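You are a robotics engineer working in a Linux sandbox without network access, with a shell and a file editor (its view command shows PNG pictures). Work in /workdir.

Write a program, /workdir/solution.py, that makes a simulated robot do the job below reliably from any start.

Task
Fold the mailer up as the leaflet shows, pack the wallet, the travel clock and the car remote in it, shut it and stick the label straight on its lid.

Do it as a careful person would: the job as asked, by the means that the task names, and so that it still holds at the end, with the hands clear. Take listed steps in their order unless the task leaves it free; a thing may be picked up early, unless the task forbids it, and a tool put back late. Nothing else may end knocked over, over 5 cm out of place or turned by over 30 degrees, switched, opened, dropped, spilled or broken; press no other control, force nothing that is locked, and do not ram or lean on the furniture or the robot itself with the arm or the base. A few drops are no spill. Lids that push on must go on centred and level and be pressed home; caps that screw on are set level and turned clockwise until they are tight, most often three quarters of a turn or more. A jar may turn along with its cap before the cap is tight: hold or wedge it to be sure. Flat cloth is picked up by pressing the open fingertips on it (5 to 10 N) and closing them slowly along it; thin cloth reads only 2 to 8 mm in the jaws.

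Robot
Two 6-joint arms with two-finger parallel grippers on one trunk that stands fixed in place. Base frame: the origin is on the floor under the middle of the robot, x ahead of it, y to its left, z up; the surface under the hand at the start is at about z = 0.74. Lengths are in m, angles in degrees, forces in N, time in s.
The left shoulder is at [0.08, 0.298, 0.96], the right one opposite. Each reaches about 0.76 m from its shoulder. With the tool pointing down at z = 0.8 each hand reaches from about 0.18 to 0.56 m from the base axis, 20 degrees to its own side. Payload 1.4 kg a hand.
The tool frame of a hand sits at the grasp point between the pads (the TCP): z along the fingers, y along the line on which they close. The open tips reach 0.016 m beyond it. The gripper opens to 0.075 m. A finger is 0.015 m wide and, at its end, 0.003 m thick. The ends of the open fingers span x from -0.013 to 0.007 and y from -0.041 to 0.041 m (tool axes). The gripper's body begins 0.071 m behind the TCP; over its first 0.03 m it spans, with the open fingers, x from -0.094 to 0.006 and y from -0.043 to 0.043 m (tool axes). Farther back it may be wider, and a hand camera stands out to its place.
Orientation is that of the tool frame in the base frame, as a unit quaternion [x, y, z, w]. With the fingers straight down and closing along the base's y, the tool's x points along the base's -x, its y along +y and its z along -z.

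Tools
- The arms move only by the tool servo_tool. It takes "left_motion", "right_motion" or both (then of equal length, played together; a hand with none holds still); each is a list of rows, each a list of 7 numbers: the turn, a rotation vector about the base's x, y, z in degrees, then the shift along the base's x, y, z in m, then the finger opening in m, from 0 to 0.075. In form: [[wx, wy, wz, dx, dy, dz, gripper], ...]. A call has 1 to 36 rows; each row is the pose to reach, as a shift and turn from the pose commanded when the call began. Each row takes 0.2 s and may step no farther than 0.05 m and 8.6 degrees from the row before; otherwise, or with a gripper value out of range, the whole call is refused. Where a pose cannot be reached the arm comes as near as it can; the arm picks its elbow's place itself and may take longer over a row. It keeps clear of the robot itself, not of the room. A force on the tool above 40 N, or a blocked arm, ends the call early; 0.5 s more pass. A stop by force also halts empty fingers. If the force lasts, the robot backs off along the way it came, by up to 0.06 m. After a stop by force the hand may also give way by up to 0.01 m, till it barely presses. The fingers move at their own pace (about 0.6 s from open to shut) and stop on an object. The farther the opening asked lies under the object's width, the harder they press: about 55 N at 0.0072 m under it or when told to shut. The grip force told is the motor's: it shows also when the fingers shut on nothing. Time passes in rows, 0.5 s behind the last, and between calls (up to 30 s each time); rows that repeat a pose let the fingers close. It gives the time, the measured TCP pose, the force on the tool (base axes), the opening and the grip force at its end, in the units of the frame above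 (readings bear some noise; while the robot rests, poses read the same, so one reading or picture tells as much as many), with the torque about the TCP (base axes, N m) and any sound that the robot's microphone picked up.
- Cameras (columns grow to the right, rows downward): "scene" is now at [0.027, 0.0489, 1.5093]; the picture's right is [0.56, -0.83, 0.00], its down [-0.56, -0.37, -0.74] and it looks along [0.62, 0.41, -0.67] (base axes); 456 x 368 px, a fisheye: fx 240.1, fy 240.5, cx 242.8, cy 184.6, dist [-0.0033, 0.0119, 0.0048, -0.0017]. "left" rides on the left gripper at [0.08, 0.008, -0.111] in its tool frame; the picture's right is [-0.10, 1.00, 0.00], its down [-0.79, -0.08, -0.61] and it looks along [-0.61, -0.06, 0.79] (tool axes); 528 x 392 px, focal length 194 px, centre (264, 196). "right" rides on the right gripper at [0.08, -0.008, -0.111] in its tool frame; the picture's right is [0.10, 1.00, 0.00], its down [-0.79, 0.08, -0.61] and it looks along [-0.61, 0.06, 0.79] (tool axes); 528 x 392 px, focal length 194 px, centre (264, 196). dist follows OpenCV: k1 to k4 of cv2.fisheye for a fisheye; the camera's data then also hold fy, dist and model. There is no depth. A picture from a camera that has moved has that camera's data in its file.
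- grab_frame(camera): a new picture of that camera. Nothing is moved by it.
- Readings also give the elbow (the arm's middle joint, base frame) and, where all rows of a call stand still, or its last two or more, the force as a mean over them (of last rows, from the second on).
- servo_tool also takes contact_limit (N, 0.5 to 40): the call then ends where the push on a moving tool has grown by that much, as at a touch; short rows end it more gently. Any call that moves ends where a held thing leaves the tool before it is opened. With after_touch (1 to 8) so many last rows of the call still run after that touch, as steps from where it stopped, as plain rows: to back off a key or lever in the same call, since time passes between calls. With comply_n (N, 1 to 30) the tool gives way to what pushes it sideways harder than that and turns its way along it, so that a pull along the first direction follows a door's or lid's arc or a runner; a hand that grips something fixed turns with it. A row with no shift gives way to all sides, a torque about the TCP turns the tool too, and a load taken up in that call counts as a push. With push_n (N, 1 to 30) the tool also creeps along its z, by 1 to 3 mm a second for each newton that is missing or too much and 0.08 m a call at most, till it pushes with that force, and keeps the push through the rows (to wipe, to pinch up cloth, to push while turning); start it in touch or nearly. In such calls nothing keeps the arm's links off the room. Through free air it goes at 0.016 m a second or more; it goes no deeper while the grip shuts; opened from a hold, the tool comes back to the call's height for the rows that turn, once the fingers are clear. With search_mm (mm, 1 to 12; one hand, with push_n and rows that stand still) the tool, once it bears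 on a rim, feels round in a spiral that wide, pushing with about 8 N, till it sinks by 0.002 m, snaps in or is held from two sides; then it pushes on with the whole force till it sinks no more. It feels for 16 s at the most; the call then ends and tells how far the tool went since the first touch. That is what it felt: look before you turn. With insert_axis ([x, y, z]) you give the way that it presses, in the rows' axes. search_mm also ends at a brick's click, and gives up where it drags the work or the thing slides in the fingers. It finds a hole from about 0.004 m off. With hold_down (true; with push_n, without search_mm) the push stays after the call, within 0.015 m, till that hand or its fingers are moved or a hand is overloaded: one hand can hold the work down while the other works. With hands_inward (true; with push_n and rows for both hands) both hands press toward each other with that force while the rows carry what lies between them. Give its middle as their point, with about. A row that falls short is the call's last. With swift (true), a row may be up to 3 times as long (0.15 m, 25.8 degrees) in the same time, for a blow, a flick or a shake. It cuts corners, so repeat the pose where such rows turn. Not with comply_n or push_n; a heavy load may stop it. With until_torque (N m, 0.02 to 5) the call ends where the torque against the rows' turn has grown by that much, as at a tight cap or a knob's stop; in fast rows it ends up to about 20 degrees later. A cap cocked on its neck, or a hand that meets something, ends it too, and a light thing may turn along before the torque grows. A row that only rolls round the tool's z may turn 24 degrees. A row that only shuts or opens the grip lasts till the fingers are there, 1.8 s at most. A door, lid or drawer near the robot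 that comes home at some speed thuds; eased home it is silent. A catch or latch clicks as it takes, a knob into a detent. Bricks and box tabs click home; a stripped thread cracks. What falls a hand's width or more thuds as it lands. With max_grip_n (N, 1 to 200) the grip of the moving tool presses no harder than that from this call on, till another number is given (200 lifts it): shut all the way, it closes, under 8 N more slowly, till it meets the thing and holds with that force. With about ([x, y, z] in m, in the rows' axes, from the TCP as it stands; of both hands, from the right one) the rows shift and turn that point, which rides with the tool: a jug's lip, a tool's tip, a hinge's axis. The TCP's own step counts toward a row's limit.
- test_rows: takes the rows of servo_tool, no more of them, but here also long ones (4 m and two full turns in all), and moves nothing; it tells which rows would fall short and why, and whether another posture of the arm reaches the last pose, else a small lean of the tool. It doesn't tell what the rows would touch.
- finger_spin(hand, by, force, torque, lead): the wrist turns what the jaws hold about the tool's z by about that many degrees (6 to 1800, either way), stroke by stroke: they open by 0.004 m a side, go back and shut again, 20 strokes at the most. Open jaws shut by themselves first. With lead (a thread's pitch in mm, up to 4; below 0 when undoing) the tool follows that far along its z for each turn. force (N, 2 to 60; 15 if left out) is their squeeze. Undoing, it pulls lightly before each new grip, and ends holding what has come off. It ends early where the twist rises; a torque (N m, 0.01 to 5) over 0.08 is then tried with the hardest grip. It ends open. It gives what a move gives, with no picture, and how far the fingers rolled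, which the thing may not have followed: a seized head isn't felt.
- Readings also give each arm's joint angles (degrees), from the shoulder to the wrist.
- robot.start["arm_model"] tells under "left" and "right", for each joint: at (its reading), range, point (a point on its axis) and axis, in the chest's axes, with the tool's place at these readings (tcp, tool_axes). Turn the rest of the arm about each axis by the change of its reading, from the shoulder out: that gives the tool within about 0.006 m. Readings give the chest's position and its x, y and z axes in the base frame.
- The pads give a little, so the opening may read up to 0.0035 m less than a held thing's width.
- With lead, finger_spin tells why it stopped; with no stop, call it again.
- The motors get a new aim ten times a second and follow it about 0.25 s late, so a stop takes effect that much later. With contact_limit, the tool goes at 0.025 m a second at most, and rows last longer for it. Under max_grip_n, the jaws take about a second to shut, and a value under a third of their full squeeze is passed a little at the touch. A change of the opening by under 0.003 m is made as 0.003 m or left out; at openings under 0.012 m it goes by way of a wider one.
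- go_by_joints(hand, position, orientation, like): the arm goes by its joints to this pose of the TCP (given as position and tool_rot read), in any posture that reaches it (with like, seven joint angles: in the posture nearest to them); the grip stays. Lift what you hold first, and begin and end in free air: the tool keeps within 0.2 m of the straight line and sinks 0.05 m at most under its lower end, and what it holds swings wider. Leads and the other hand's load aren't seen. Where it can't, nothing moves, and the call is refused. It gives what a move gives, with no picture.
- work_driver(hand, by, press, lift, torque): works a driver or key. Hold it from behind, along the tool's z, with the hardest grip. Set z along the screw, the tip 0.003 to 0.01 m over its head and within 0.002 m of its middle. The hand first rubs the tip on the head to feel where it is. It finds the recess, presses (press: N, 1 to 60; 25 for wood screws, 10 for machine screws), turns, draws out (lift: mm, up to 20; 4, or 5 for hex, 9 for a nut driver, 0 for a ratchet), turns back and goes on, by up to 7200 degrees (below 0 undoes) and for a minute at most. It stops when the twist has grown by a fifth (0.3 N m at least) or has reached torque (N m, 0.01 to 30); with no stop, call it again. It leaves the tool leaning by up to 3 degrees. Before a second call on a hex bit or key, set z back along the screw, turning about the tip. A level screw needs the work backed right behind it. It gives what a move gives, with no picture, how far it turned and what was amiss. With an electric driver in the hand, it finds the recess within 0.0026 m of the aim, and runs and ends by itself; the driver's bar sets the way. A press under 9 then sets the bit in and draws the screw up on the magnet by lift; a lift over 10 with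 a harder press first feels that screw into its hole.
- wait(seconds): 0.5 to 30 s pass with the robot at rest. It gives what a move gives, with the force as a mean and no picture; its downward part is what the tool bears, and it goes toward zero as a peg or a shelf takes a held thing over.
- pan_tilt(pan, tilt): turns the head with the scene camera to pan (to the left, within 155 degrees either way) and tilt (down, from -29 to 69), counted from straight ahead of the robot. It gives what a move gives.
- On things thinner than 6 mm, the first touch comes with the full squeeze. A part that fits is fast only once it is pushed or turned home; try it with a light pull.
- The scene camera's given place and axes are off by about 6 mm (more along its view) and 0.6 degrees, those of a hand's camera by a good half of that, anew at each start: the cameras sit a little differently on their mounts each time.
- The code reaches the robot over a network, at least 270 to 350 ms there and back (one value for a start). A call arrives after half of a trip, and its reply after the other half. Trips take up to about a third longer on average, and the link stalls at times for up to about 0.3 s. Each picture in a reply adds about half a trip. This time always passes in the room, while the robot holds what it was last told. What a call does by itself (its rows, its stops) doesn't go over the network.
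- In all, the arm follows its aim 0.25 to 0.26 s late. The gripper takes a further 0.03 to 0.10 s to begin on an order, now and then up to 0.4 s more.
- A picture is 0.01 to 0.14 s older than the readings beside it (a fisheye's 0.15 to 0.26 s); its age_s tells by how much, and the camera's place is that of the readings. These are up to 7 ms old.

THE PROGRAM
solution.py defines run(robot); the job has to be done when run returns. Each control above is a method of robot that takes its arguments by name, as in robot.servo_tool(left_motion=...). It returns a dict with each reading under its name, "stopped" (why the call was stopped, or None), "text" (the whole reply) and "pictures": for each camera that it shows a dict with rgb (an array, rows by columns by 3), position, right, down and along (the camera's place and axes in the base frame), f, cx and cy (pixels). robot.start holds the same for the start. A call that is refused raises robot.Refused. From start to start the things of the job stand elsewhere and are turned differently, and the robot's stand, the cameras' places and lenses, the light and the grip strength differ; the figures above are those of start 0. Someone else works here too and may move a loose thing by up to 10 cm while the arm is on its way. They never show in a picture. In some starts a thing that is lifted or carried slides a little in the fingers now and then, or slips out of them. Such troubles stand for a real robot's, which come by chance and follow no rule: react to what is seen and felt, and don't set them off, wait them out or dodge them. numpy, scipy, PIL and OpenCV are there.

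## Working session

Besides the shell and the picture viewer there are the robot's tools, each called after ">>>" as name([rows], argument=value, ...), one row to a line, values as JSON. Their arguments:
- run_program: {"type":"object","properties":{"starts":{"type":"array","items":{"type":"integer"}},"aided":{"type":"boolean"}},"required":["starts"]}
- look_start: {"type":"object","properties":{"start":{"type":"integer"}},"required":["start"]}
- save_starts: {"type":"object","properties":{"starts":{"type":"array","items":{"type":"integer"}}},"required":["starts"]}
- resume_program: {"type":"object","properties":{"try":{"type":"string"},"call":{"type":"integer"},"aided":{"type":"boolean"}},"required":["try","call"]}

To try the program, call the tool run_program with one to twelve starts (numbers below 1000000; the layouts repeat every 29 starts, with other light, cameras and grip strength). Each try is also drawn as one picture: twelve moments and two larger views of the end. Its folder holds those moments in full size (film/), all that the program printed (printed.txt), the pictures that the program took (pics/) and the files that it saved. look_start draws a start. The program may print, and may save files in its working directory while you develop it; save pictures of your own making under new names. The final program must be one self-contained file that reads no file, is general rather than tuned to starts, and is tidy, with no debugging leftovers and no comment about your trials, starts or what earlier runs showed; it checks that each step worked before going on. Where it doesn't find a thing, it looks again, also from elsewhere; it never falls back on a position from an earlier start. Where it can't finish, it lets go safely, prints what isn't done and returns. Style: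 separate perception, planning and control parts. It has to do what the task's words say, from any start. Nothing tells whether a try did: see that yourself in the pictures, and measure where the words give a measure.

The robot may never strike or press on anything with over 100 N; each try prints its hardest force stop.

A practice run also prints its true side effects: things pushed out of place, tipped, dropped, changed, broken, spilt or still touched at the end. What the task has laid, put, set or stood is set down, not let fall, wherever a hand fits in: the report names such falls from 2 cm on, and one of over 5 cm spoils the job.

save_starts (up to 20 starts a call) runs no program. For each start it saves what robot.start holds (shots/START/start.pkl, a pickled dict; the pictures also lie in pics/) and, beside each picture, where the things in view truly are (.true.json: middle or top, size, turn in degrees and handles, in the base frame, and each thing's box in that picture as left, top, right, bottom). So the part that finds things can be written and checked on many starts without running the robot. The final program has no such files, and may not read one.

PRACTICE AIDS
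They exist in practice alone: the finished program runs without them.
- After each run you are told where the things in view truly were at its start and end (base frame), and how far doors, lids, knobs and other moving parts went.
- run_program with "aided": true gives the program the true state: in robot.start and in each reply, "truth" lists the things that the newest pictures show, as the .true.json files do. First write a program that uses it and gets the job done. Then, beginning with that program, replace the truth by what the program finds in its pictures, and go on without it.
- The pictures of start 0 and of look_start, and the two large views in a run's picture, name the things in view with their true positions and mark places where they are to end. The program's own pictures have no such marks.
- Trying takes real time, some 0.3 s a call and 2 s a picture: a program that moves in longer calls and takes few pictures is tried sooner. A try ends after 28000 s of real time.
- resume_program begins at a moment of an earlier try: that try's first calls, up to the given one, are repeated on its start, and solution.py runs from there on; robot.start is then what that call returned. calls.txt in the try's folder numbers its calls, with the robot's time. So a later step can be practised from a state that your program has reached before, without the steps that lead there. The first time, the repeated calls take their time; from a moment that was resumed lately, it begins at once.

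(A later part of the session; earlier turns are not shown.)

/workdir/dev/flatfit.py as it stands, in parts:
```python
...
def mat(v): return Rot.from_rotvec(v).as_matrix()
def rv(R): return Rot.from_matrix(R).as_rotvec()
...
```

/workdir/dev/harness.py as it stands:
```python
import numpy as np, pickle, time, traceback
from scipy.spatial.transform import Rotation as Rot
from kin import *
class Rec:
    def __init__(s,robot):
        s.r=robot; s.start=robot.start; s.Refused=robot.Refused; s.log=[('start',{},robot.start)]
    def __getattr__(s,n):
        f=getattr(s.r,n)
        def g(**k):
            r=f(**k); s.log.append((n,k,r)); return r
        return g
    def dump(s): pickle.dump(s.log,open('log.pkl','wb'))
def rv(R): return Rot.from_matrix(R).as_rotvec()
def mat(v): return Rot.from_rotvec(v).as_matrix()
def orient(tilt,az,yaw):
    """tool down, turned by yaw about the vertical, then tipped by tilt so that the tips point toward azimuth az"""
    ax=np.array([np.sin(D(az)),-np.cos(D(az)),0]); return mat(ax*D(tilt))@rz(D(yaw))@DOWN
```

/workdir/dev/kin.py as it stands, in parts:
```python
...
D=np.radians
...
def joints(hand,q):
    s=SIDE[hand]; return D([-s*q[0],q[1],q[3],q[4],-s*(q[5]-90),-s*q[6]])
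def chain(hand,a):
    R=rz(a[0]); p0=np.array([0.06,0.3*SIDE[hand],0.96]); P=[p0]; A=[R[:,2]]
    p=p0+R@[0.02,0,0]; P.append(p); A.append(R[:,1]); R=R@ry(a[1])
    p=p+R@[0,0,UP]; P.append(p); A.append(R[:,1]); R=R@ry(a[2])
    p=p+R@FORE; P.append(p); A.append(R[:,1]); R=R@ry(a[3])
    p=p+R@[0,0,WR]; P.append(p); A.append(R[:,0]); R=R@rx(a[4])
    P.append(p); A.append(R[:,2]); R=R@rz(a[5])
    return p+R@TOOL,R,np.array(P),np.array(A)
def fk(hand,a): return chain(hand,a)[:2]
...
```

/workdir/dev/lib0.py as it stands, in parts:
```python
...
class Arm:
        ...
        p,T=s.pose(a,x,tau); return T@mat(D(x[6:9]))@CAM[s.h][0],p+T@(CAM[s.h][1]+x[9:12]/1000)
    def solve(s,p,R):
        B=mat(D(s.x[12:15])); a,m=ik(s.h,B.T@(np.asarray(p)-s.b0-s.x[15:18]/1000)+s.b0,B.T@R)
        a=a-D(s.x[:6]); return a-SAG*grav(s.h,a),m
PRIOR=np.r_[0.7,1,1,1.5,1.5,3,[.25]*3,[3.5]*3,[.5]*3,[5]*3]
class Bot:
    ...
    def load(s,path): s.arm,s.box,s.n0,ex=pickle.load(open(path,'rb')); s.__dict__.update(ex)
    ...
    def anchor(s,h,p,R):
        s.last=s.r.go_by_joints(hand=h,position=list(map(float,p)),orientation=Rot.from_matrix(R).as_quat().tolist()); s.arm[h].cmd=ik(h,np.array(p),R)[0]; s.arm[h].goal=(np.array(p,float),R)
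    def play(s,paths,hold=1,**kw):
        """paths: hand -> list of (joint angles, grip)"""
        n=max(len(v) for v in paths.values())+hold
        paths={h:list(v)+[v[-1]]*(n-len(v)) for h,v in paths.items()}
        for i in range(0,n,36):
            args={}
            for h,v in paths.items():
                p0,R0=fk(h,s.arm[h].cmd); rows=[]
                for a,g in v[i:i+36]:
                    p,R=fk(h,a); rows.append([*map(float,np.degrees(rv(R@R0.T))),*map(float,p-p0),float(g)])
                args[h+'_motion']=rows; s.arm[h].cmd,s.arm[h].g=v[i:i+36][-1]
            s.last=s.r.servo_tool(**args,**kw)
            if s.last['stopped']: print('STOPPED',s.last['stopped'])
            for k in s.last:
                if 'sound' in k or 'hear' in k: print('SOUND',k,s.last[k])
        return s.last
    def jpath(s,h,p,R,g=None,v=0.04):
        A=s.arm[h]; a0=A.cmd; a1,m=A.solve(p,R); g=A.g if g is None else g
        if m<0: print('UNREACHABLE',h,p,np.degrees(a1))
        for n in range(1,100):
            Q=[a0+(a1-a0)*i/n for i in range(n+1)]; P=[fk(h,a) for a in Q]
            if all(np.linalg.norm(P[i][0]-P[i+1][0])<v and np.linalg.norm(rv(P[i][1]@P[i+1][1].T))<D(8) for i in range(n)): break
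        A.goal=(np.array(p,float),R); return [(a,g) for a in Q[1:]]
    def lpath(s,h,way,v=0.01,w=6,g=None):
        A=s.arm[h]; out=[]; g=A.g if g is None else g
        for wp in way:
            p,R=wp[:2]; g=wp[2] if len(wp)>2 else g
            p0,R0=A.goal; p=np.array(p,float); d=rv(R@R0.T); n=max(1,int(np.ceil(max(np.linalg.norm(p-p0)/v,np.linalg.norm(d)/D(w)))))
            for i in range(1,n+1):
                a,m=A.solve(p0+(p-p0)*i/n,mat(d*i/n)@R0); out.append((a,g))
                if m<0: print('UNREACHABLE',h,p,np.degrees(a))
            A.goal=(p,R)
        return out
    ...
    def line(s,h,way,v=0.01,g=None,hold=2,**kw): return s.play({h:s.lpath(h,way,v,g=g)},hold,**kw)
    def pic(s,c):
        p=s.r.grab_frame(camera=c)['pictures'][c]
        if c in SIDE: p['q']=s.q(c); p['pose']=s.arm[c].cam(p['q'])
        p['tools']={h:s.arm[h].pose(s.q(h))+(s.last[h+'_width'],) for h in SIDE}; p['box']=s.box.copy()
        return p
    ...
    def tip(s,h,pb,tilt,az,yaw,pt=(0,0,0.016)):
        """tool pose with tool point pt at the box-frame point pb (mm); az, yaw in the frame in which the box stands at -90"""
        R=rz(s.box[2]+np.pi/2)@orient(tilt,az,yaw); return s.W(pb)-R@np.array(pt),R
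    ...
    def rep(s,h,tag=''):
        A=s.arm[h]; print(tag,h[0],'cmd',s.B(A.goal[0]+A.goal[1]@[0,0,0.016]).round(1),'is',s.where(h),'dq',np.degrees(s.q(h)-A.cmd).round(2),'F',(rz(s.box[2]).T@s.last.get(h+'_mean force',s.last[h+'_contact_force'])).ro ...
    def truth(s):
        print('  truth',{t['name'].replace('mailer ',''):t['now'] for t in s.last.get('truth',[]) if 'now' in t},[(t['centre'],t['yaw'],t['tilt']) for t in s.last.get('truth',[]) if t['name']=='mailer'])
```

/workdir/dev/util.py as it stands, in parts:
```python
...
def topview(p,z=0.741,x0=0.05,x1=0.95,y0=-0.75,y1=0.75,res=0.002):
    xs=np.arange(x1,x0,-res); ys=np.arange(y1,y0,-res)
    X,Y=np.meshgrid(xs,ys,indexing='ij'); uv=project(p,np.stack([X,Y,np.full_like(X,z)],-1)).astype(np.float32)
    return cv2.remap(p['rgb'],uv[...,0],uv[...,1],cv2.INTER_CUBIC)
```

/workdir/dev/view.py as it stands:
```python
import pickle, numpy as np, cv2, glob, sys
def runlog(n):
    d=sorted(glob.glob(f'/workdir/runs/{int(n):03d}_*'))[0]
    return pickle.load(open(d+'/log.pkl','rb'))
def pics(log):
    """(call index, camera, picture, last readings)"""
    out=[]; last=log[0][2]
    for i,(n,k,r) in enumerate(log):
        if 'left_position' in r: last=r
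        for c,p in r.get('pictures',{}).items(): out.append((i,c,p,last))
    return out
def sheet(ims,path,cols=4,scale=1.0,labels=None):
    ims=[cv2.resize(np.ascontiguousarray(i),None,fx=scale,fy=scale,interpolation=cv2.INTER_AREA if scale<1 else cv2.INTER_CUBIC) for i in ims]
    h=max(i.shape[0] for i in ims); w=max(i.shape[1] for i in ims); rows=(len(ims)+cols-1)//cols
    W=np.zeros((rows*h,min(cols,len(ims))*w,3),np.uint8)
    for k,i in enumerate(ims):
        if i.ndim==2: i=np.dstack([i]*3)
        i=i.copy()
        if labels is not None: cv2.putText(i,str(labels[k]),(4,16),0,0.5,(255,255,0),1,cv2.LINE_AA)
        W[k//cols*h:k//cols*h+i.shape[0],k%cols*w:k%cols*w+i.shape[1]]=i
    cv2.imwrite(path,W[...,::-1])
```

```bash
cd /workdir; cut -c1-260 $(ls -d runs/* | tail -1)/printed.txt | head -24; cat > dev/show.py <<'EOF'
import sys,glob; sys.path.insert(0,'/workdir/dev')
from view import *
n=sys.argv[1]
if n=='last': n=sorted(glob.glob('/workdir/runs/*'))[-1].split('/')[-1].split('_')[0]
P=pics(runlog(n)); P=[p for p in P if p[0]>0]
sel=eval('P['+sys.argv[2]+']') if len(sys.argv)>2 and ':' in sys.argv[2] else ([p for p in P if p[0] in eval('['+sys.argv[2]+']')] if len(sys.argv)>2 else P)
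print(len(P),[(p[0],p[1][0]) for p in sel])
cols=int(sys.argv[3]) if len(sys.argv)>3 else 4; sc=float(sys.argv[4]) if len(sys.argv)>4 else 0.75
def prep(c,im):
    if c=='scene': return cv2.resize(im[20:236,83:373],(528,392),interpolation=cv2.INTER_CUBIC)
    return im[::-1,::-1]
sheet([prep(p[1],p[2]['rgb']) for p in sel],'/workdir/v/a.png',cols,sc,[f'{p[0]}{p[1][0]}' for p in sel])
EOF
python3 dev/show.py last
```

```text
 l cmd [-50.   0. -20.] is [-41.8   3.3   2.2] dq [ 0.36 -2.48 -0.17  0.71  3.03 -0.5 ] F [-4.1 -1.6 10. ] w 0.0
 r cmd [  60. -132.   -4.] is [  76.1 -120.5   25.5] dq [-4.66 -8.13 -1.28 10.5  -1.36  1.7 ] F [ 0.2 -0.8  0.3] w 0.0
 r cmd [  60. -114.   -4.] is [  76.9 -103.7   23.9] dq [-4.45 -7.66 -1.36 10.48 -1.43  2.01] F [ 1.4 -1.4  1.7] w 0.0
  truth {'right front ear': 0.0, 'left outer wall': 0.0, 'front wall': 0.0, 'left back ear': 0.0, 'left front ear': 0.0, 'back wall': 0.0, 'left wall top': -0.0, 'right outer wall': 0.0, 'left inner wall': -0.0, 'right wall top': -0.0} [([0.391, -0.003, 0.741]
 r cmd [  60.  -111.8   18.3] is [  77.2 -101.4   44.4] dq [-4.41 -6.53 -2.21 10.37 -1.3   2.  ] F [-1.1  0.3 -2.5] w 0.0
  truth {'left outer wall': 0.0, 'right front ear': 0.0, 'front wall': 0.0, 'left back ear': 0.0, 'left front ear': 0.0, 'back wall': -0.0, 'left wall top': -0.0, 'right outer wall': 0.0, 'left inner wall': -0.0, 'right wall top': -0.0} [([0.391, -0.003, 0.741
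 r cmd [  60.  -105.3   34. ] is [ 78.3 -95.   59.7] dq [-4.46 -5.99 -2.65 10.39 -1.27  2.05] F [-0.3 -0.  -2.2] w 0.0
  truth {'left outer wall': 0.0, 'right front ear': 0.0, 'left back ear': 0.0, 'left front ear': 0.0, 'front wall': 0.0, 'back wall': -0.0, 'left wall top': -0.0, 'right outer wall': 0.0, 'left inner wall': -0.0, 'right wall top': -0.0} [([0.391, -0.003, 0.741
 r cmd [ 60.  -87.9  40.4] is [ 77.4 -78.   66.2] dq [-4.04 -5.42 -3.19 10.56 -0.98  2.4 ] F [ 0.  -0.2 -1.7] w 0.0
 l cmd [-50.   0. -20.] is [-41.9   3.2   2. ] dq [ 0.43 -2.37 -0.24  0.74  3.21 -0.54] F [-3.3 -1.6  9. ] w 0.0
  truth {'left outer wall': 0.0, 'right front ear': 0.0, 'left back ear': 0.0, 'left front ear': 0.0, 'front wall': 0.0, 'back wall': -0.0, 'left wall top': -0.0, 'right outer wall': 0.0, 'left inner wall': -0.0, 'right wall top': -0.0} [([0.391, -0.003, 0.741
 r cmd [  60.  -103.8    6.3] is [ 75.8 -92.1  35. ] dq [-4.46 -7.19 -2.3  10.95 -1.41  2.1 ] F [0.1 0.1 1.8] w 0.0
  truth {'right front ear': 0.0, 'left outer wall': 0.0, 'front wall': 0.0, 'left back ear': 0.0, 'left front ear': 0.0, 'back wall': -0.0, 'left wall top': -0.0, 'right outer wall': 0.0, 'left inner wall': -0.0, 'right wall top': -0.0} [([0.391, -0.003, 0.741
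 r cmd [ 60.  -67.8  53.2] is [ 76.7 -56.6  80. ] dq [-4.01 -4.74 -4.07 10.63 -1.    2.55] F [ 0.7 -1.1  0.3] w 0.0
 l cmd [-50.   0. -20.] is [-41.8   3.3   2. ] dq [ 0.44 -2.35 -0.23  0.7   3.26 -0.54] F [-3.1 -1.4  9.2] w 0.0
  truth {'left outer wall': 0.0, 'left back ear': 0.0, 'left front ear': 0.0, 'right front ear': 0.0, 'back wall': -0.0, 'front wall': 0.0, 'left wall top': -0.0, 'right outer wall': 0.0, 'left inner wall': -0.0, 'right wall top': -0.0} [([0.391, -0.003, 0.741
 r cmd [  60.  -103.8    6.3] is [ 75.9 -92.6  33.5] dq [-4.37 -6.84 -2.25 10.68 -1.34  2.19] F [0.9 0.  2.2] w 0.0
  truth {'right front ear': 0.0, 'left outer wall': 0.0, 'front wall': 0.0, 'left back ear': 0.0, 'left front ear': 0.0, 'back wall': -0.0, 'left wall top': -0.0, 'right outer wall': 0.0, 'left inner wall': -0.0, 'right wall top': -0.0} [([0.391, -0.003, 0.741
 r cmd [ 60.  -49.   56.5] is [ 77.5 -38.7  84.3] dq [-3.79 -4.68 -4.15 10.78 -0.89  2.76] F [ 0.7 -1.2 -0.1] w 0.0
 l cmd [-50.   0. -20.] is [-41.6   3.3   2.2] dq [ 0.46 -2.34 -0.2   0.57  3.38 -0.56] F [-3.2 -1.6  9. ] w 0.0
  truth {'left outer wall': 0.0, 'left back ear': 0.0, 'left front ear': 0.0, 'back wall': -0.0, 'front wall': 0.0, 'right front ear': 0.0, 'left wall top': -0.0, 'right outer wall': 0.0, 'right wall top': -0.0, 'left inner wall': -0.0} [([0.391, -0.003, 0.741
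 r cmd [  60.  -103.8    6.3] is [ 76.9 -92.4  34.8] dq [-4.5  -7.25 -2.06 10.79 -1.4   1.96] F [0.1 0.1 1.2] w 0.0
  truth {'right front ear': 0.0, 'left outer wall': 0.0, 'front wall': 0.0, 'left back ear': 0.0, 'left front ear': 0.0, 'back wall': -0.0, 'left wall top': -0.0, 'right outer wall': 0.0, 'left inner wall': 0.0, 'right wall top': -0.0} [([0.391, -0.003, 0.741]
  truth {'right front ear': 0.0, 'left outer wall': 0.0, 'front wall': 0.0, 'left back ear': 0.0, 'left front ear': 0.0, 'back wall': 0.0, 'left wall top': -0.0, 'right outer wall': -0.0, 'left inner wall': 0.0, 'right wall top': -0.0} [([0.392, -0.004, 0.741]
9 [(4, 'r'), (7, 'r'), (9, 'r'), (11, 'r'), (15, 'r'), (19, 'r'), (24, 'r'), (28, 'r'), (32, 's')]
```

View /workdir/v/a.png

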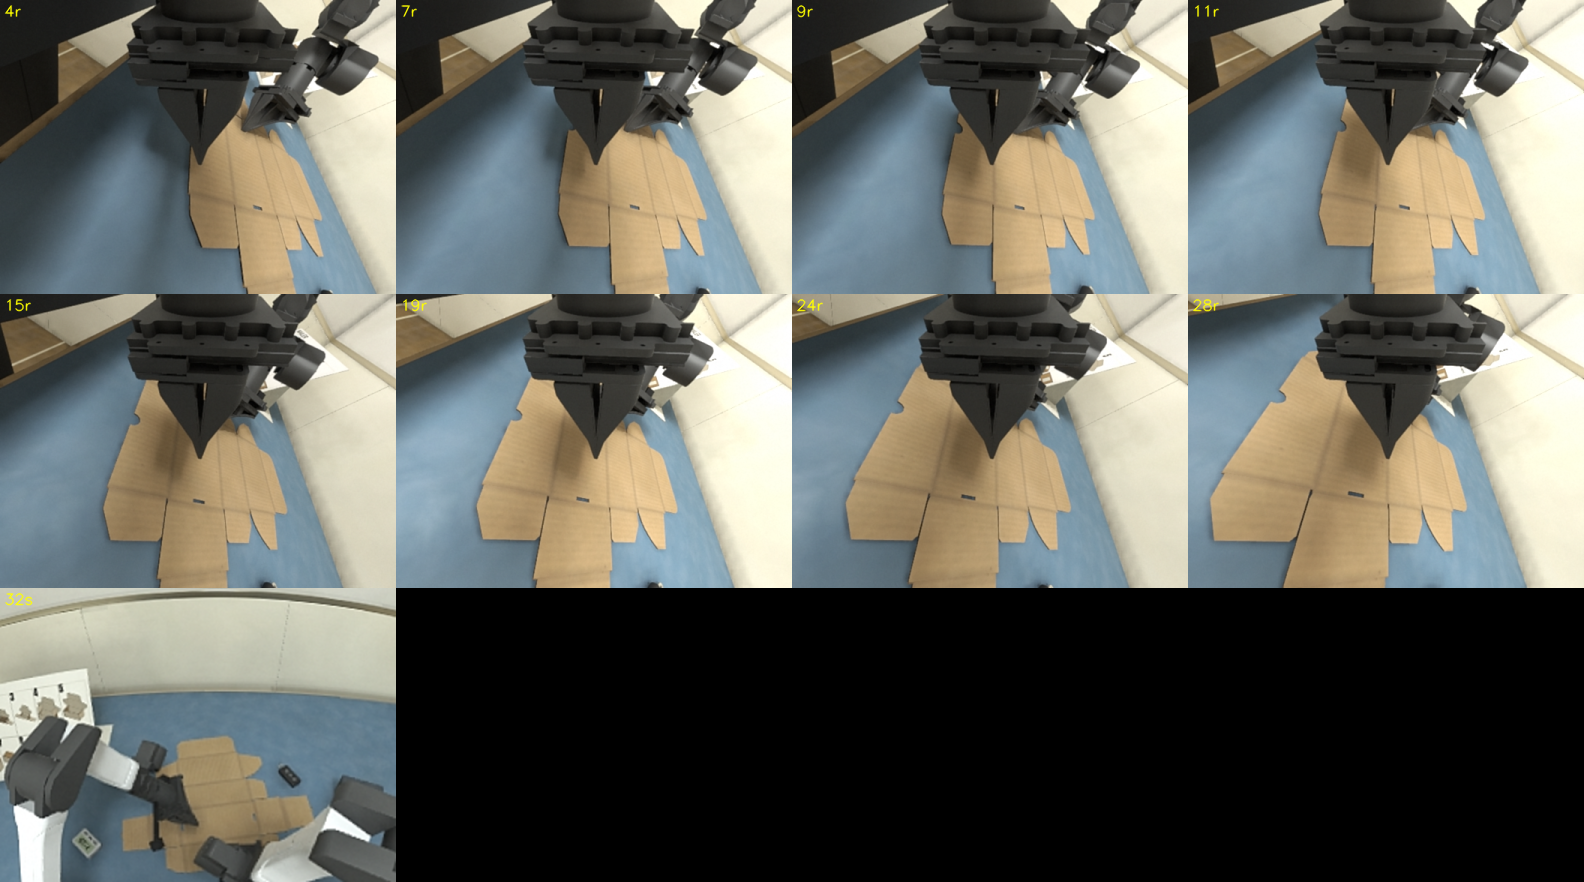

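```bash
cd /workdir; python3 - <<'EOF'
import sys; sys.path.insert(0,'dev')
from view import *; from lib0 import *
log=runlog(7); print(log[1][2]['text']); print([k for k in log[1][2] if not k.startswith(('left_','right_'))]); print(len(log[1][1]['left_motion']))
# stiffness
log=runlog(6); import re
rows=[l for l in open('runs/006_start11/printed.txt') if l.startswith('   ')]
X=[];Y=[]
k=0
recs=[r for n,kw,r in log[1:]]
for l in rows:
    g=re.findall(r'\[(.*?)\]',l); dq=np.array(g[1].split(),float); F=np.array(eval(g[2])); T=np.array(eval(g[3]))
    r=[r for r in recs if np.allclose(r.get('right_mean force',[9,9,9]),F)][0]
    a=joints('right',r['right_joint angles']); p,R,P,A=chain('right',a)
    tau=np.array([np.cross(p-P[j],F)@A[j]+T@A[j] for j in range(6)]); X.append(D(dq)); Y.append(tau)
X=np.array(X);Y=np.array(Y)
for j in range(6): print(j,np.polyfit(X[:,j],Y[:,j],1),np.corrcoef(X[:,j],Y[:,j])[0,1])
EOF
```

```text
time_s: 61.7
left_position: [0.3794, 0.0633, 0.8147]
left_tool_rot: [-0.065, 0.952, -0.299, 0.024]
left_contact_force: [0.4, 0.6, 0.3]
left_ft_torque: [0.04, -0.02, 0.0]
left_width: 0.0
left_gripper_force: 38.6
left_joint angles: [21.4, 31.6, 0.0, 112.6, 16.6, 60.2, 34.3]
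left_elbow: [0.208, 0.242, 1.185]
right_position: [0.2624, -0.081, 0.8516]
right_tool_rot: [0.698, -0.631, 0.229, -0.251]
right_contact_force: [0.3, 0.8, 0.5]
right_ft_torque: [-0.02, 0.0, -0.05]
right_width: 0.0
right_gripper_force: 43.2
right_joint angles: [69.9, 8.6, 0.0, 138.2, 13.4, 125.2, -32.2]
right_elbow: [0.08, -0.2439, 1.2209]
right hand out of reach, approached as far as the arm can: row 19 (row 19: the arm would meet the robot's body; short by 0.021 m and 6.0 degrees)
left joints allow a turn about the tool's z of: [160.0, -80.0]
right joints allow a turn about the tool's z of: [160.0, -20.0]
chest position: [-0.0001, 0.0002, 0.96]
chest axes: [[1.0, 0.0, 0.0], [0.0, 1.0, 0.0], [0.0, 0.0, 1.0]]
head pan, tilt: [0.1, 61.9]
['stopped', 'text', 'time_s', 'right hand out of reach, approached as far as the arm can', "left joints allow a turn about the tool's z of", "right joints allow a turn about the tool's z of", 'chest position', 'chest axes', 'head pan, tilt', 'truth', 'pictures']
21
0 [29.489  0.158] 0.22210824936822587
1 [62.789  0.25 ] 0.9382532311877329
2 [12.459  0.139] 0.2047786217970368
3 [11.367  0.141] 0.5384340833077987
4 [17.561 -0.157] 0.7038711413833985
5 [10.191  0.097] 0.711400151915745
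```

```bash
cd /workdir; cat > solution.py <<'EOF'
import sys; sys.path.insert(0,'/workdir/dev')
from lib0 import *
def run(robot):
    b=Bot(robot); b.load('/workdir/runs/005_start11/cal.pkl'); h='right'; l='left'
    def row(h,p,R,g):
        p0,R0=fk(h,b.arm[h].cmd); return [*map(float,np.degrees(rv(R@R0.T))),*map(float,np.array(p)-p0),g]
    def test(h,p,R,d,g=0.0):
        p=np.array(p); d=np.array(d)
        rows=[row(h,p+[0,0,0.1],R,g)]+[row(h,p+d*i/34,R,g) for i in range(35)]
        t=b.r.test_rows(**{h+'_motion':rows})['text']; return t
    try:
        for z in (0.76,0.80,0.84,0.88):
            for tilt,az,yaw in [(0,0,0),(0,0,90),(0,0,150),(40,0,90)]:
                print(z,tilt,az,yaw,test(h,[0.40,-0.05,z],orient(tilt,az,yaw),[-0.34,0,0])[:230])
        b.anchor(l,[0.4,0.05,0.8],orient(0,0,0))
        for tilt,az,yaw in [(0,0,0),(0,0,90),(0,0,-50),(40,90,0)]:
            print('hands',tilt,az,yaw,test(h,[0.40,-0.24,0.8],orient(tilt,az,yaw),[0,0.34,0])[:230])
    finally: b.r.dump()
EOF
python3 - <<'EOF'
import sys; sys.path.insert(0,'dev')
from util import *; from view import *
ims=[]
for s in [0,4,5,6,7,8,9,12,13,16,18,20,24,25,27]:
    im=topview(load(s)['pictures']['scene'],res=0.003,x0=0.05,x1=1.1)
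    for x in np.arange(0.1,1.1,0.1): cv2.line(im,(0,int((1.1-x)/0.003)),(12,int((1.1-x)/0.003)),(255,0,0)); cv2.line(im,(245,int((1.1-x)/0.003)),(255,int((1.1-x)/0.003)),(255,0,0))
    ims.append(im)
sheet(ims,'v/a.png',4,0.9,[0,4,5,6,7,8,9,12,13,16,18,20,24,25,27])
EOF
```

```text
(no output)
```

>>> resume_program(try="005_start11", call=25)

```text
start 11: the program ran to its end; ended at 65 s after 21 calls; force stops 0; side effects: none; picture: runs/008_start11/film.png
truly, at the start (base frame, m): mailer middle [0.388, 0.004, 0.741], turned -81.0 degrees; wallet middle [0.401, 0.49, 0.748], turned 153.0 degrees; mailer inside top [0.392, 0.005, 0.743], turned -81.0 degrees; travel clock middle [0.325, 0.33, 0.748], turned 50.0 degrees; car remote middle [0.535, -0.195, 0.748], turned 34.0 degrees; label middle [0.376, -0.354, 0.815], turned -106.0 degrees; mailer left inner wall middle [0.355, 0.213, 0.741], turned to -0.0 degrees (shut 90.0, open 0.0); mailer left wall top middle [0.361, 0.175, 0.741], turned to -0.0 degrees (shut 90.0, open 0.0); mailer left outer wall middle [0.367, 0.137, 0.741], turned to -0.0 degrees (shut 90.0, open 0.0); label feeder middle [0.422, -0.367, 0.777], turned -106.0 degrees; mailer left back ear middle [0.451, 0.133, 0.741], turned to 0.0 degrees (shut 90.0, open 0.0); mailer left front ear middle [0.288, 0.107, 0.741], turned to -0.0 degrees (shut 90.0, open 0.0); mailer left lid wing middle [0.534, 0.142, 0.741], turned to 0.0 degrees (shut 90.0, open 0.0); mailer back wall middle [0.471, 0.018, 0.741], turned to -0.0 degrees (shut 90.0, open 0.0); mailer front wall middle [0.305, -0.009, 0.741], turned to 0.0 degrees (shut 90.0, open 0.0); mailer lid middle [0.553, 0.031, 0.741], turned to -0.0 degrees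 (shut 90.0, open 0.0)
truly, at the end (base frame, m): mailer middle [0.388, 0.004, 0.741], turned -81.0 degrees; wallet middle [0.401, 0.49, 0.748], turned 153.0 degrees; mailer inside top [0.392, 0.005, 0.743], turned -81.0 degrees; travel clock middle [0.325, 0.33, 0.748], turned 50.0 degrees; car remote middle [0.535, -0.195, 0.748], turned 34.0 degrees; label middle [0.376, -0.354, 0.815], turned -106.0 degrees; mailer back wall middle [0.471, 0.018, 0.741], turned to -0.0 degrees (shut 90.0, open 0.0); mailer left outer wall middle [0.367, 0.137, 0.741], turned to -0.0 degrees (shut 90.0, open 0.0); mailer left back ear middle [0.451, 0.133, 0.741], turned to 0.0 degrees (shut 90.0, open 0.0); mailer front wall middle [0.305, -0.009, 0.741], turned to 0.0 degrees (shut 90.0, open 0.0); mailer left front ear middle [0.288, 0.107, 0.741], turned to -0.0 degrees (shut 90.0, open 0.0); mailer left wall top middle [0.361, 0.175, 0.741], turned to -0.0 degrees (shut 90.0, open 0.0); mailer lid middle [0.553, 0.031, 0.741], turned to -0.0 degrees (shut 90.0, open 0.0); mailer left lid wing middle [0.534, 0.142, 0.741], turned to 0.0 degrees (shut 90.0, open 0.0); mailer right back ear middle [0.488, -0.098, 0.741], turned to 0.0 degrees (shut 90.0, open 0.0); mailer left inner wall middle [0.355, 0.213, 0.741], turned to -0.0 degrees (shut 90.0, open 0.0)
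truly, parts that move: mailer left inner wall turns from 90 (shut) to 0 (open) degrees: -0 at the start, -0 to -0 on the way, -0 at the end; mailer left wall top turns from 90 (shut) to 0 (open) degrees: -0 at the start, -0 to -0 on the way, -0 at the end; mailer left outer wall turns from 90 (shut) to 0 (open) degrees: -0 at the start, -0 to -0 on the way, -0 at the end; mailer left back ear turns from 90 (shut) to 0 (open) degrees: 0 at the start, 0 to 0 on the way, 0 at the end; mailer left front ear turns from 90 (shut) to 0 (open) degrees: -0 at the start, -0 to -0 on the way, -0 at the end; mailer left lid wing turns from 90 (shut) to 0 (open) degrees: 0 at the start, 0 to 0 on the way, 0 at the end; mailer back wall turns from 90 (shut) to 0 (open) degrees: -0 at the start, -0 to -0 on the way, -0 at the end; mailer front wall turns from 90 (shut) to 0 (open) degrees: 0 at the start, 0 to 0 on the way, 0 at the end
 short: row 22, 23, 24, 25, 26, 27, 28, 29, 30, 31, 32, 33, 34, 35, 36 (row 22: the arm would meet the robot's body; short by 0.013 m and 0.0 degrees; no clear posture reaches the last pose from here)
0.84 0 0 150 right hand would fall short: row 1, 2, 3, 4, 5, 6, 7, 8, 9, 10, 11, 12, 13, 14, 15, 16, 17, 18, 19, 20, 21, 22, 23, 24, 25, 26, 27, 28, 29, 30, 31, 32, 33, 34, 35, 36 (row 1: joint 6 at its end (1 is at the shoulder); short by 0.2
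0.84 40 0 90 right hand would fall short: row 17, 18, 19, 20, 21, 22, 23, 24, 25, 26, 27, 28, 29, 30, 31, 32, 33, 34, 35, 36 (row 17: the arm would meet the robot's body; short by 0.006 m and 0.0 degrees; no clear posture reaches the last pose
0.88 0 0 0 right hand would fall short: row 1 (row 1: joint 4 at its end (1 is at the shoulder); short by 0.034 m and 2.0 degrees; another posture of the arm reaches the last pose)
0.88 0 0 90 right hand would fall short: row 1 (row 1: joint 4 at its end (1 is at the shoulder); short by 0.028 m and 8.0 degrees; another posture of the arm reaches the last pose)
0.88 0 0 150 right hand would fall short: row 1, 2, 3, 4, 5, 6, 7, 8, 9, 10, 11, 12, 13, 14, 15, 16, 17, 18, 19, 20, 21, 22, 23, 24, 25, 26, 27, 28, 29, 30, 31, 32, 33, 34, 35, 36 (row 1: joint 6 at its end (1 is at the shoulder); short by 0.2
0.88 40 0 90 right hand would fall short: row 22, 23, 24, 25, 26, 27, 28, 29, 30, 31, 32, 33, 34, 35, 36 (row 22: the arm would meet the robot's body; short by 0.005 m and 0.0 degrees; no clear posture reaches the last pose from here)
hands 0 0 0 right hand would fall short: row 17, 18, 19, 20, 21, 22, 23, 24, 25, 26, 27, 28, 29, 30, 31, 32, 33, 34, 35, 36 (row 17: the arm would meet the other arm; short by 0.004 m and 0.0 degrees; no clear posture reaches the last pose fr
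hands 0 0 90 right hand would fall short: row 15, 16, 17, 18, 19, 20, 21, 22, 23, 24, 25, 26, 27, 28, 29, 30, 31, 32, 33, 34, 35, 36 (row 15: the arm would meet the other arm; short by 0.008 m and 0.0 degrees; no clear posture reaches the last
hands 0 0 -50 right hand would fall short: row 21, 22, 23, 24, 25, 26, 27, 28, 29, 30, 31, 32, 33, 34, 35, 36 (row 21: the arm would meet the other arm; short by 0.007 m and 0.0 degrees; no clear posture reaches the last pose from here)
hands 40 90 0 right hand would fall short: row 28, 29, 30, 31, 32, 33, 34, 35, 36 (row 28: the arm would meet the other arm; short by 0.007 m and 0.0 degrees; no clear posture reaches the last pose from here; it does with the tool turned by [30
```

```bash
cd /workdir; cat $(ls -d runs/* | tail -1)/printed.txt | head -14
```

```text
0.76 0 0 0 right hand would fall short: row 26, 27, 28, 29, 30, 31, 32, 33, 34, 35, 36 (row 26: the arm would meet the robot's body; short by 0.012 m and 0.0 degrees; no clear posture reaches the last pose from here)
0.76 0 0 90 right hand would fall short: row 20, 21, 22, 23, 24, 25, 26, 27, 28, 29, 30, 31, 32, 33, 34, 35, 36 (row 20: the arm would meet the robot's body; short by 0.007 m and 0.0 degrees; no clear posture reaches the last pose from here)
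0.76 0 0 150 right hand would fall short: row 1, 2, 3, 4, 5, 6, 7, 8, 9, 10, 11, 12, 13, 14, 15, 16, 17, 18, 19, 20, 21, 22, 23, 24, 25, 26, 27, 28, 29, 30, 31, 32, 33, 34, 35, 36 (row 1: joint 6 at its end (1 is at the shoulder); short by 0.2
0.76 40 0 90 right hand would fall short: row 15, 16, 17, 18, 19, 20, 21, 22, 23, 24, 25, 26, 27, 28, 29, 30, 31, 32, 33, 34, 35, 36 (row 15: the arm would meet the robot's body; short by 0.013 m and 0.0 degrees; no clear posture reaches the l
0.8 0 0 0 right hand would fall short: row 26, 27, 28, 29, 30, 31, 32, 33, 34, 35, 36 (row 26: the arm would meet the robot's body; short by 0.012 m and 0.0 degrees; no clear posture reaches the last pose from here)
0.8 0 0 90 right hand would fall short: row 20, 21, 22, 23, 24, 25, 26, 27, 28, 29, 30, 31, 32, 33, 34, 35, 36 (row 20: the arm would meet the robot's body; short by 0.007 m and 0.0 degrees; no clear posture reaches the last pose from here)
0.8 0 0 150 right hand would fall short: row 1, 2, 3, 4, 5, 6, 7, 8, 9, 10, 11, 12, 13, 14, 15, 16, 17, 18, 19, 20, 21, 22, 23, 24, 25, 26, 27, 28, 29, 30, 31, 32, 33, 34, 35, 36 (row 1: joint 6 at its end (1 is at the shoulder); short by 0.2
0.8 40 0 90 right hand would fall short: row 17, 18, 19, 20, 21, 22, 23, 24, 25, 26, 27, 28, 29, 30, 31, 32, 33, 34, 35, 36 (row 17: the arm would meet the robot's body; short by 0.006 m and 0.0 degrees; no clear posture reaches the last pose
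0.84 0 0 0 right hand would fall short: row 26, 27, 28, 29, 30, 31, 32, 33, 34, 35, 36 (row 26: the arm would meet the robot's body; short by 0.012 m and 0.0 degrees; no clear posture reaches the last pose from here)
0.84 0 0 90 right hand would fall short: row 22, 23, 24, 25, 26, 27, 28, 29, 30, 31, 32, 33, 34, 35, 36 (row 22: the arm would meet the robot's body; short by 0.013 m and 0.0 degrees; no clear posture reaches the last pose from here)
0.84 0 0 150 right hand would fall short: row 1, 2, 3, 4, 5, 6, 7, 8, 9, 10, 11, 12, 13, 14, 15, 16, 17, 18, 19, 20, 21, 22, 23, 24, 25, 26, 27, 28, 29, 30, 31, 32, 33, 34, 35, 36 (row 1: joint 6 at its end (1 is at the shoulder); short by 0.2
0.84 40 0 90 right hand would fall short: row 17, 18, 19, 20, 21, 22, 23, 24, 25, 26, 27, 28, 29, 30, 31, 32, 33, 34, 35, 36 (row 17: the arm would meet the robot's body; short by 0.006 m and 0.0 degrees; no clear posture reaches the last pose
0.88 0 0 0 right hand would fall short: row 1 (row 1: joint 4 at its end (1 is at the shoulder); short by 0.034 m and 2.0 degrees; another posture of the arm reaches the last pose)
0.88 0 0 90 right hand would fall short: row 1 (row 1: joint 4 at its end (1 is at the shoulder); short by 0.028 m and 8.0 degrees; another posture of the arm reaches the last pose)
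```

View /workdir/v/a.png

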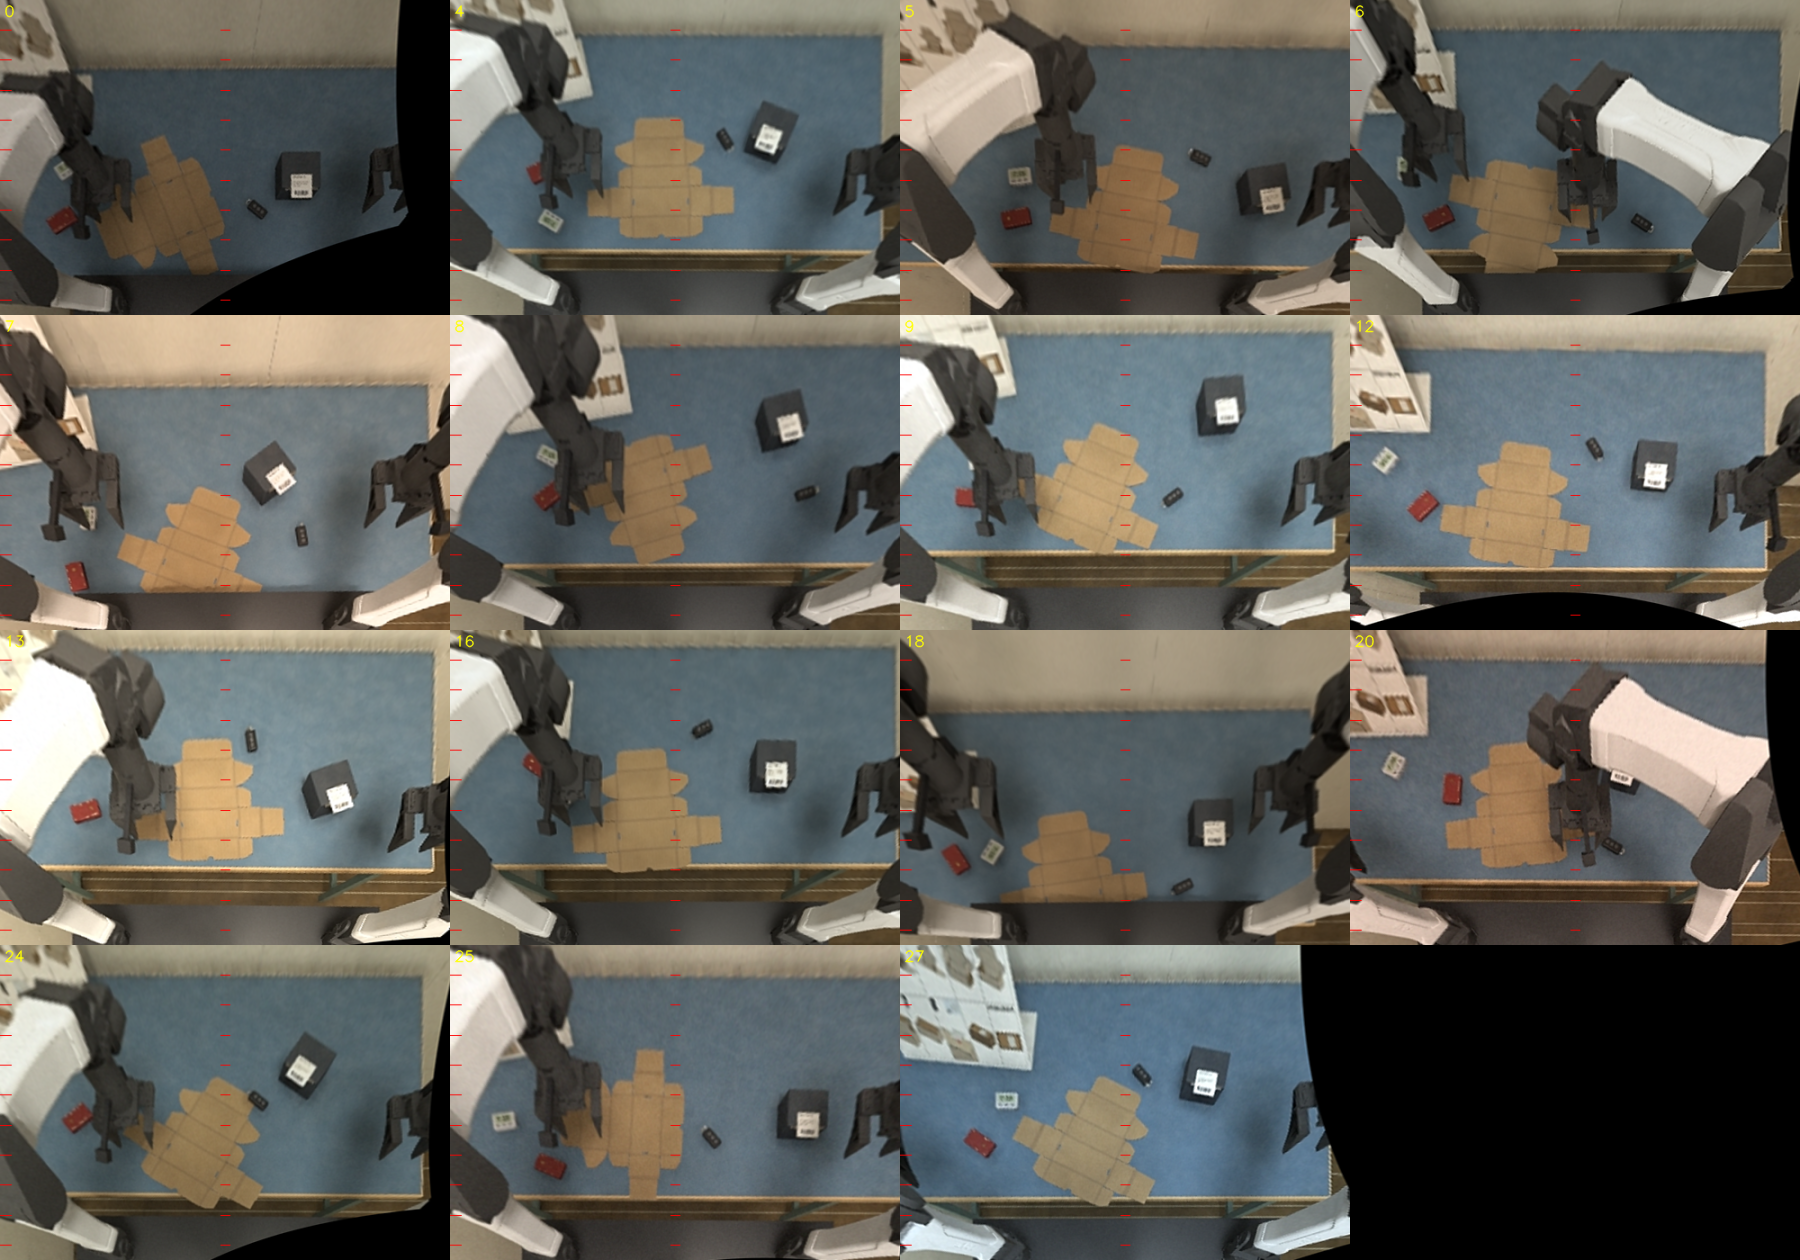

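```bash
cd /workdir; python3 - <<'EOF'
s=open('dev/lib0.py').read()
s=s.replace("""    def solve(s,p,R):
""","""    def solve(s,p,R,F=None):
        if F is not None:
            a,m=s.solve(p,R); t,T,P,A=chain(s.h,a); t=t+T@[0,0,0.016]
            return a+(np.cross(t-P,F)*A).sum(1)/STIFF,m
""")
s=s.replace("PRIOR=np.r_","STIFF=np.array([80,80,80,40,10,10.])\nPRIOR=np.r_")
s=s.replace("""            p,R=wp[:2]; g=wp[2] if len(wp)>2 else g
""","""            p,R=wp[:2]; g=wp[2] if len(wp)>2 and wp[2] is not None else g; F0=getattr(A,'F',np.zeros(3)); F=np.array(wp[3],float) if len(wp)>3 else np.zeros(3); A.F=F
""")
s=s.replace("np.linalg.norm(d)/D(w)))))","np.linalg.norm(d)/D(w),np.linalg.norm(F-F0)/2.5))))")
s=s.replace("a,m=A.solve(p0+(p-p0)*i/n,mat(d*i/n)@R0); out","a,m=A.solve(p0+(p-p0)*i/n,mat(d*i/n)@R0,F0+(F-F0)*i/n); out")
s=s.replace("""                if 'sound' in k or 'hear' in k: print('SOUND',k,s.last[k])
""","""                if not k.startswith(('left_','right_','chest','head pan','stopped','text','time_s','truth','pictures')) and 'joints allow' not in k: print('NOTE',k,s.last[k])
                if 'out of reach' in k: raise RuntimeError(k)
""")
s=s.replace("""        print('  truth',{t['name'].replace('mailer ',''):t['now'] for t in s.last.get('truth',[]) if 'now' in t},""","""        print('  truth',' '.join(''.join(w[0] for w in t['name'].split()[1:])+'=%.0f'%t['now'] for t in s.last.get('truth',[]) if abs(t.get('now',0))>0.6),""")
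open('dev/lib0.py','w').write(s)
EOF
cat > solution.py <<'EOF'
import sys; sys.path.insert(0,'/workdir/dev')
from lib0 import *
def run(robot):
    b=Bot(robot); b.load('/workdir/runs/005_start11/cal.pkl'); h='right'; l='left'
    try:
        b.play({l:b.jpath(l,*b.tip(l,[-60,10,60],35,-90,0),0), h:b.jpath(h,*b.tip(h,[70,-130,90],22,0,90),0)},2)
        b.line(l,[b.tip(l,[-60,10,3],35,-90,0),b.tip(l,[-60,10,3],35,-90,0)+(0,[0,0,-12])]); b.rep(l)
        T=lambda y,z,t=22: b.tip(h,[70,y,z],t,0,90)
        b.line(h,[T(-132,10),T(-132,-4)],0.008); b.rep(h); b.pic(h)
        b.line(h,[T(-114,-4)],0.004); b.rep(h); b.truth()
        def arc(a,r): return T(-49-r*np.cos(D(a)),1.5+r*np.sin(D(a)),min(22+a*0.5,45))
        b.line(h,[arc(a,65) for a in (0,5,10,15)],0.003); b.rep(h); b.pic(h); b.truth()
        b.line(h,[arc(a,65) for a in (20,25,30)],0.003); b.rep(h); b.pic(h); b.truth()
        for A in (45,70,90,110,130):
            b.line(h,[arc(a,55) for a in np.linspace(30,A,8)],0.006); b.rep(h); b.rep(l); b.pic(h); b.truth()
            b.line(h,[arc(a,55) for a in np.linspace(A,10,8)],0.006); b.last=b.r.wait(seconds=1); b.truth()
            if A in (90,130): b.last=b.r.wait(seconds=20); b.truth()
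        b.pic('scene')
    finally: b.r.dump()
EOF
cat > dev/out.sh <<'EOF'
cd /workdir; cut -c1-${1:-200} $(ls -d runs/* | tail -1)/printed.txt
EOF
chmod +x dev/out.sh
```

```text
(no output)
```

>>> resume_program(try="005_start11", call=25, aided=true)

```text
start 11: the program ran to its end; ended at 175 s after 32 calls; force stops 0; side effects: post box is still touched; picture: runs/009_start11/film.png
truly, at the start (base frame, m): mailer middle [0.388, 0.004, 0.741], turned -81.0 degrees; wallet middle [0.401, 0.49, 0.748], turned 153.0 degrees; mailer inside top [0.392, 0.005, 0.743], turned -81.0 degrees; travel clock middle [0.325, 0.33, 0.748], turned 50.0 degrees; car remote middle [0.535, -0.195, 0.748], turned 34.0 degrees; label middle [0.376, -0.354, 0.815], turned -106.0 degrees; mailer left inner wall middle [0.355, 0.213, 0.741], turned to -0.0 degrees (shut 90.0, open 0.0); mailer left wall top middle [0.361, 0.175, 0.741], turned to -0.0 degrees (shut 90.0, open 0.0); mailer left outer wall middle [0.367, 0.137, 0.741], turned to -0.0 degrees (shut 90.0, open 0.0); label feeder middle [0.422, -0.367, 0.777], turned -106.0 degrees; mailer left back ear middle [0.451, 0.133, 0.741], turned to 0.0 degrees (shut 90.0, open 0.0); mailer left front ear middle [0.288, 0.107, 0.741], turned to -0.0 degrees (shut 90.0, open 0.0); mailer left lid wing middle [0.534, 0.142, 0.741], turned to 0.0 degrees (shut 90.0, open 0.0); mailer back wall middle [0.471, 0.018, 0.741], turned to -0.0 degrees (shut 90.0, open 0.0); mailer front wall middle [0.305, -0.009, 0.741], turned to 0.0 degrees (shut 90.0, open 0.0); mailer lid middle [0.553, 0.031, 0.741], turned to -0.0 degrees (shut 90.0, open 0.0)
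truly, at the end (base frame, m): mailer middle [0.388, 0.004, 0.741], turned -81.0 degrees; wallet middle [0.401, 0.49, 0.748], turned 153.0 degrees; mailer inside top [0.392, 0.005, 0.743], turned -81.0 degrees; travel clock middle [0.325, 0.33, 0.748], turned 50.0 degrees; car remote middle [0.535, -0.195, 0.748], turned 34.0 degrees; mailer right front ear middle [0.324, -0.124, 0.742], turned to -0.0 degrees (shut 90.0, open 0.0); mailer left outer wall middle [0.367, 0.137, 0.741], turned to 0.0 degrees (shut 90.0, open 0.0); mailer front wall middle [0.305, -0.009, 0.741], turned to 0.0 degrees (shut 90.0, open 0.0); mailer left back ear middle [0.452, 0.132, 0.741], turned to 0.0 degrees (shut 90.0, open 0.0); mailer left wall top middle [0.361, 0.175, 0.741], turned to -0.0 degrees (shut 90.0, open 0.0); mailer left front ear middle [0.288, 0.106, 0.741], turned to 0.0 degrees (shut 90.0, open 0.0); mailer back wall middle [0.472, 0.017, 0.741], turned to 0.0 degrees (shut 90.0, open 0.0); mailer right outer wall middle [0.409, -0.128, 0.741], turned to -0.0 degrees (shut 90.0, open 0.0); mailer left inner wall middle [0.355, 0.212, 0.741], turned to -0.0 degrees (shut 90.0, open 0.0); mailer left lid wing middle [0.535, 0.142, 0.741], turned to 0.0 degrees (shut 90.0, open 0.0); mailer lid middle [0.553, 0.03, 0.741], turned to -0.0 degrees (shut 90.0, open 0.0)
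truly, parts that move: mailer left inner wall turns from 90 (shut) to 0 (open) degrees: -0 at the start, -0 to -0 on the way, -0 at the end; mailer left wall top turns from 90 (shut) to 0 (open) degrees: -0 at the start, -0 to -0 on the way, -0 at the end; mailer left outer wall turns from 90 (shut) to 0 (open) degrees: -0 at the start, -0 to -0 on the way, 0 at the end; mailer left back ear turns from 90 (shut) to 0 (open) degrees: 0 at the start, 0 to 0 on the way, 0 at the end; mailer left front ear turns from 90 (shut) to 0 (open) degrees: -0 at the start, -0 to -0 on the way, 0 at the end; mailer left lid wing turns from 90 (shut) to 0 (open) degrees: 0 at the start, 0 to 0 on the way, 0 at the end; mailer back wall turns from 90 (shut) to 0 (open) degrees: -0 at the start, -0 to -0 on the way, 0 at the end; mailer front wall turns from 90 (shut) to 0 (open) degrees: 0 at the start, 0 to 0 on the way, 0 at the end
 l cmd [-60.  10.   3.] is [-62.3   9.8   1.2] dq [-0.06 -3.24 -1.49 -0.34  6.52 -1.52] F [-1.5 -1.8 13.7] w 0.0
 r cmd [  70. -132.   -4.] is [  69.5 -131.7    0.8] dq [-0.06 -1.08 -0.11  1.02 -0.09  0.06] F [ 0.2 -1.1  5.4] w 0.0
 r cmd [  70. -114.   -4.] is [  71.1 -129.8    0.7] dq [ 1.33 -2.02  0.44  3.95 -1.5   1.15] F [ 0.5 -9.7 11.8] w 0.0
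  truth  [([0.388, 0.004, 0.741], -81.0, 0)]
 r cmd [  70.  -111.8   18.3] is [  70.9 -112.5   16.4] dq [-0.24  0.29 -0.14  0.28 -0.51 -0.16] F [-1.5  0.7 -0.9] w 0.0
  truth  [([0.388, 0.004, 0.741], -81.0, 0)]
 r cmd [  70.  -105.3   34. ] is [  70.1 -105.9   33.4] dq [ 0.05  0.1  -0.12  0.28 -0.04  0.21] F [-0.8  0.7  0.2] w 0.0
  truth  [([0.388, 0.004, 0.741], -81.0, 0)]
 r cmd [ 70.  -87.9  40.4] is [ 70.5 -88.6  40.1] dq [ 0.02 -0.05 -0.09  0.45 -0.02  0.36] F [-0.2  0.1  0.9] w 0.0
 l cmd [-60.  10.   3.] is [-62.1   9.7   1.3] dq [-0.04 -3.2  -1.53 -0.29  6.65 -1.5 ] F [-1.5 -1.  12.7] w 0.0
  truth  [([0.388, 0.004, 0.741], -81.0, 0)]
  truth  [([0.388, 0.004, 0.741], -81.0, 0)]
 r cmd [ 70.  -67.8  53.2] is [ 70.5 -69.3  51.9] dq [ 0.17  0.16  0.17 -0.06  0.09  0.25] F [ 0.2 -0.6 -1.8] w 0.0
 l cmd [-60.  10.   3.] is [-62.1   9.7   1.3] dq [-0.02 -3.19 -1.5  -0.36  6.72 -1.5 ] F [-1.1 -1.  13. ] w 0.0
  truth  [([0.388, 0.004, 0.741], -81.0, 0)]
  truth  [([0.388, 0.004, 0.741], -81.0, 0)]
 r cmd [ 70.  -49.   56.5] is [ 71.  -50.3  57.3] dq [ 0.03 -0.46  0.51 -0.2  -0.06  0.1 ] F [ 0.8 -1.4  0.8] w 0.0
 l cmd [-60.  10.   3.] is [-62.1   9.5   1.1] dq [-0.02 -3.14 -1.51 -0.36  6.77 -1.51] F [-1.3 -1.1 13. ] w 0.0
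  truth  [([0.388, 0.004, 0.741], -81.0, 0)]
  truth  [([0.388, 0.004, 0.741], -81.0, 0)]
  truth  [([0.388, 0.004, 0.741], -81.0, 0)]
 r cmd [ 70.  -30.2  53.2] is [ 70.8 -31.7  53.4] dq [ 0.12 -0.25  0.17  0.36  0.1   0.19] F [ 0.2 -1.   0.2] w 0.0
 l cmd [-60.  10.   3.] is [-61.9   9.6   1.1] dq [-0.03 -3.14 -1.51 -0.41  6.77 -1.56] F [-1.4 -1.  12.9] w 0.0
  truth  [([0.388, 0.004, 0.741], -81.0, 0)]
  truth  [([0.388, 0.004, 0.741], -81.0, 0)]
 r cmd [ 70.  -13.6  43.6] is [ 70.6 -13.9  44.4] dq [-0.02 -0.24  0.35 -0.34  0.01 -0.22] F [ 0.8 -1.8  1.4] w 0.0
 l cmd [-60.  10.   3.] is [-61.8   9.6   1.2] dq [-0.01 -3.13 -1.49 -0.46  6.87 -1.56] F [-0.9 -1.3 12.9] w 0.0
  truth  [([0.388, 0.004, 0.741], -81.0, 0)]
  truth  [([0.388, 0.004, 0.741], -81.0, 0)]
  truth  [([0.388, 0.004, 0.741], -81.0, 0)]
```

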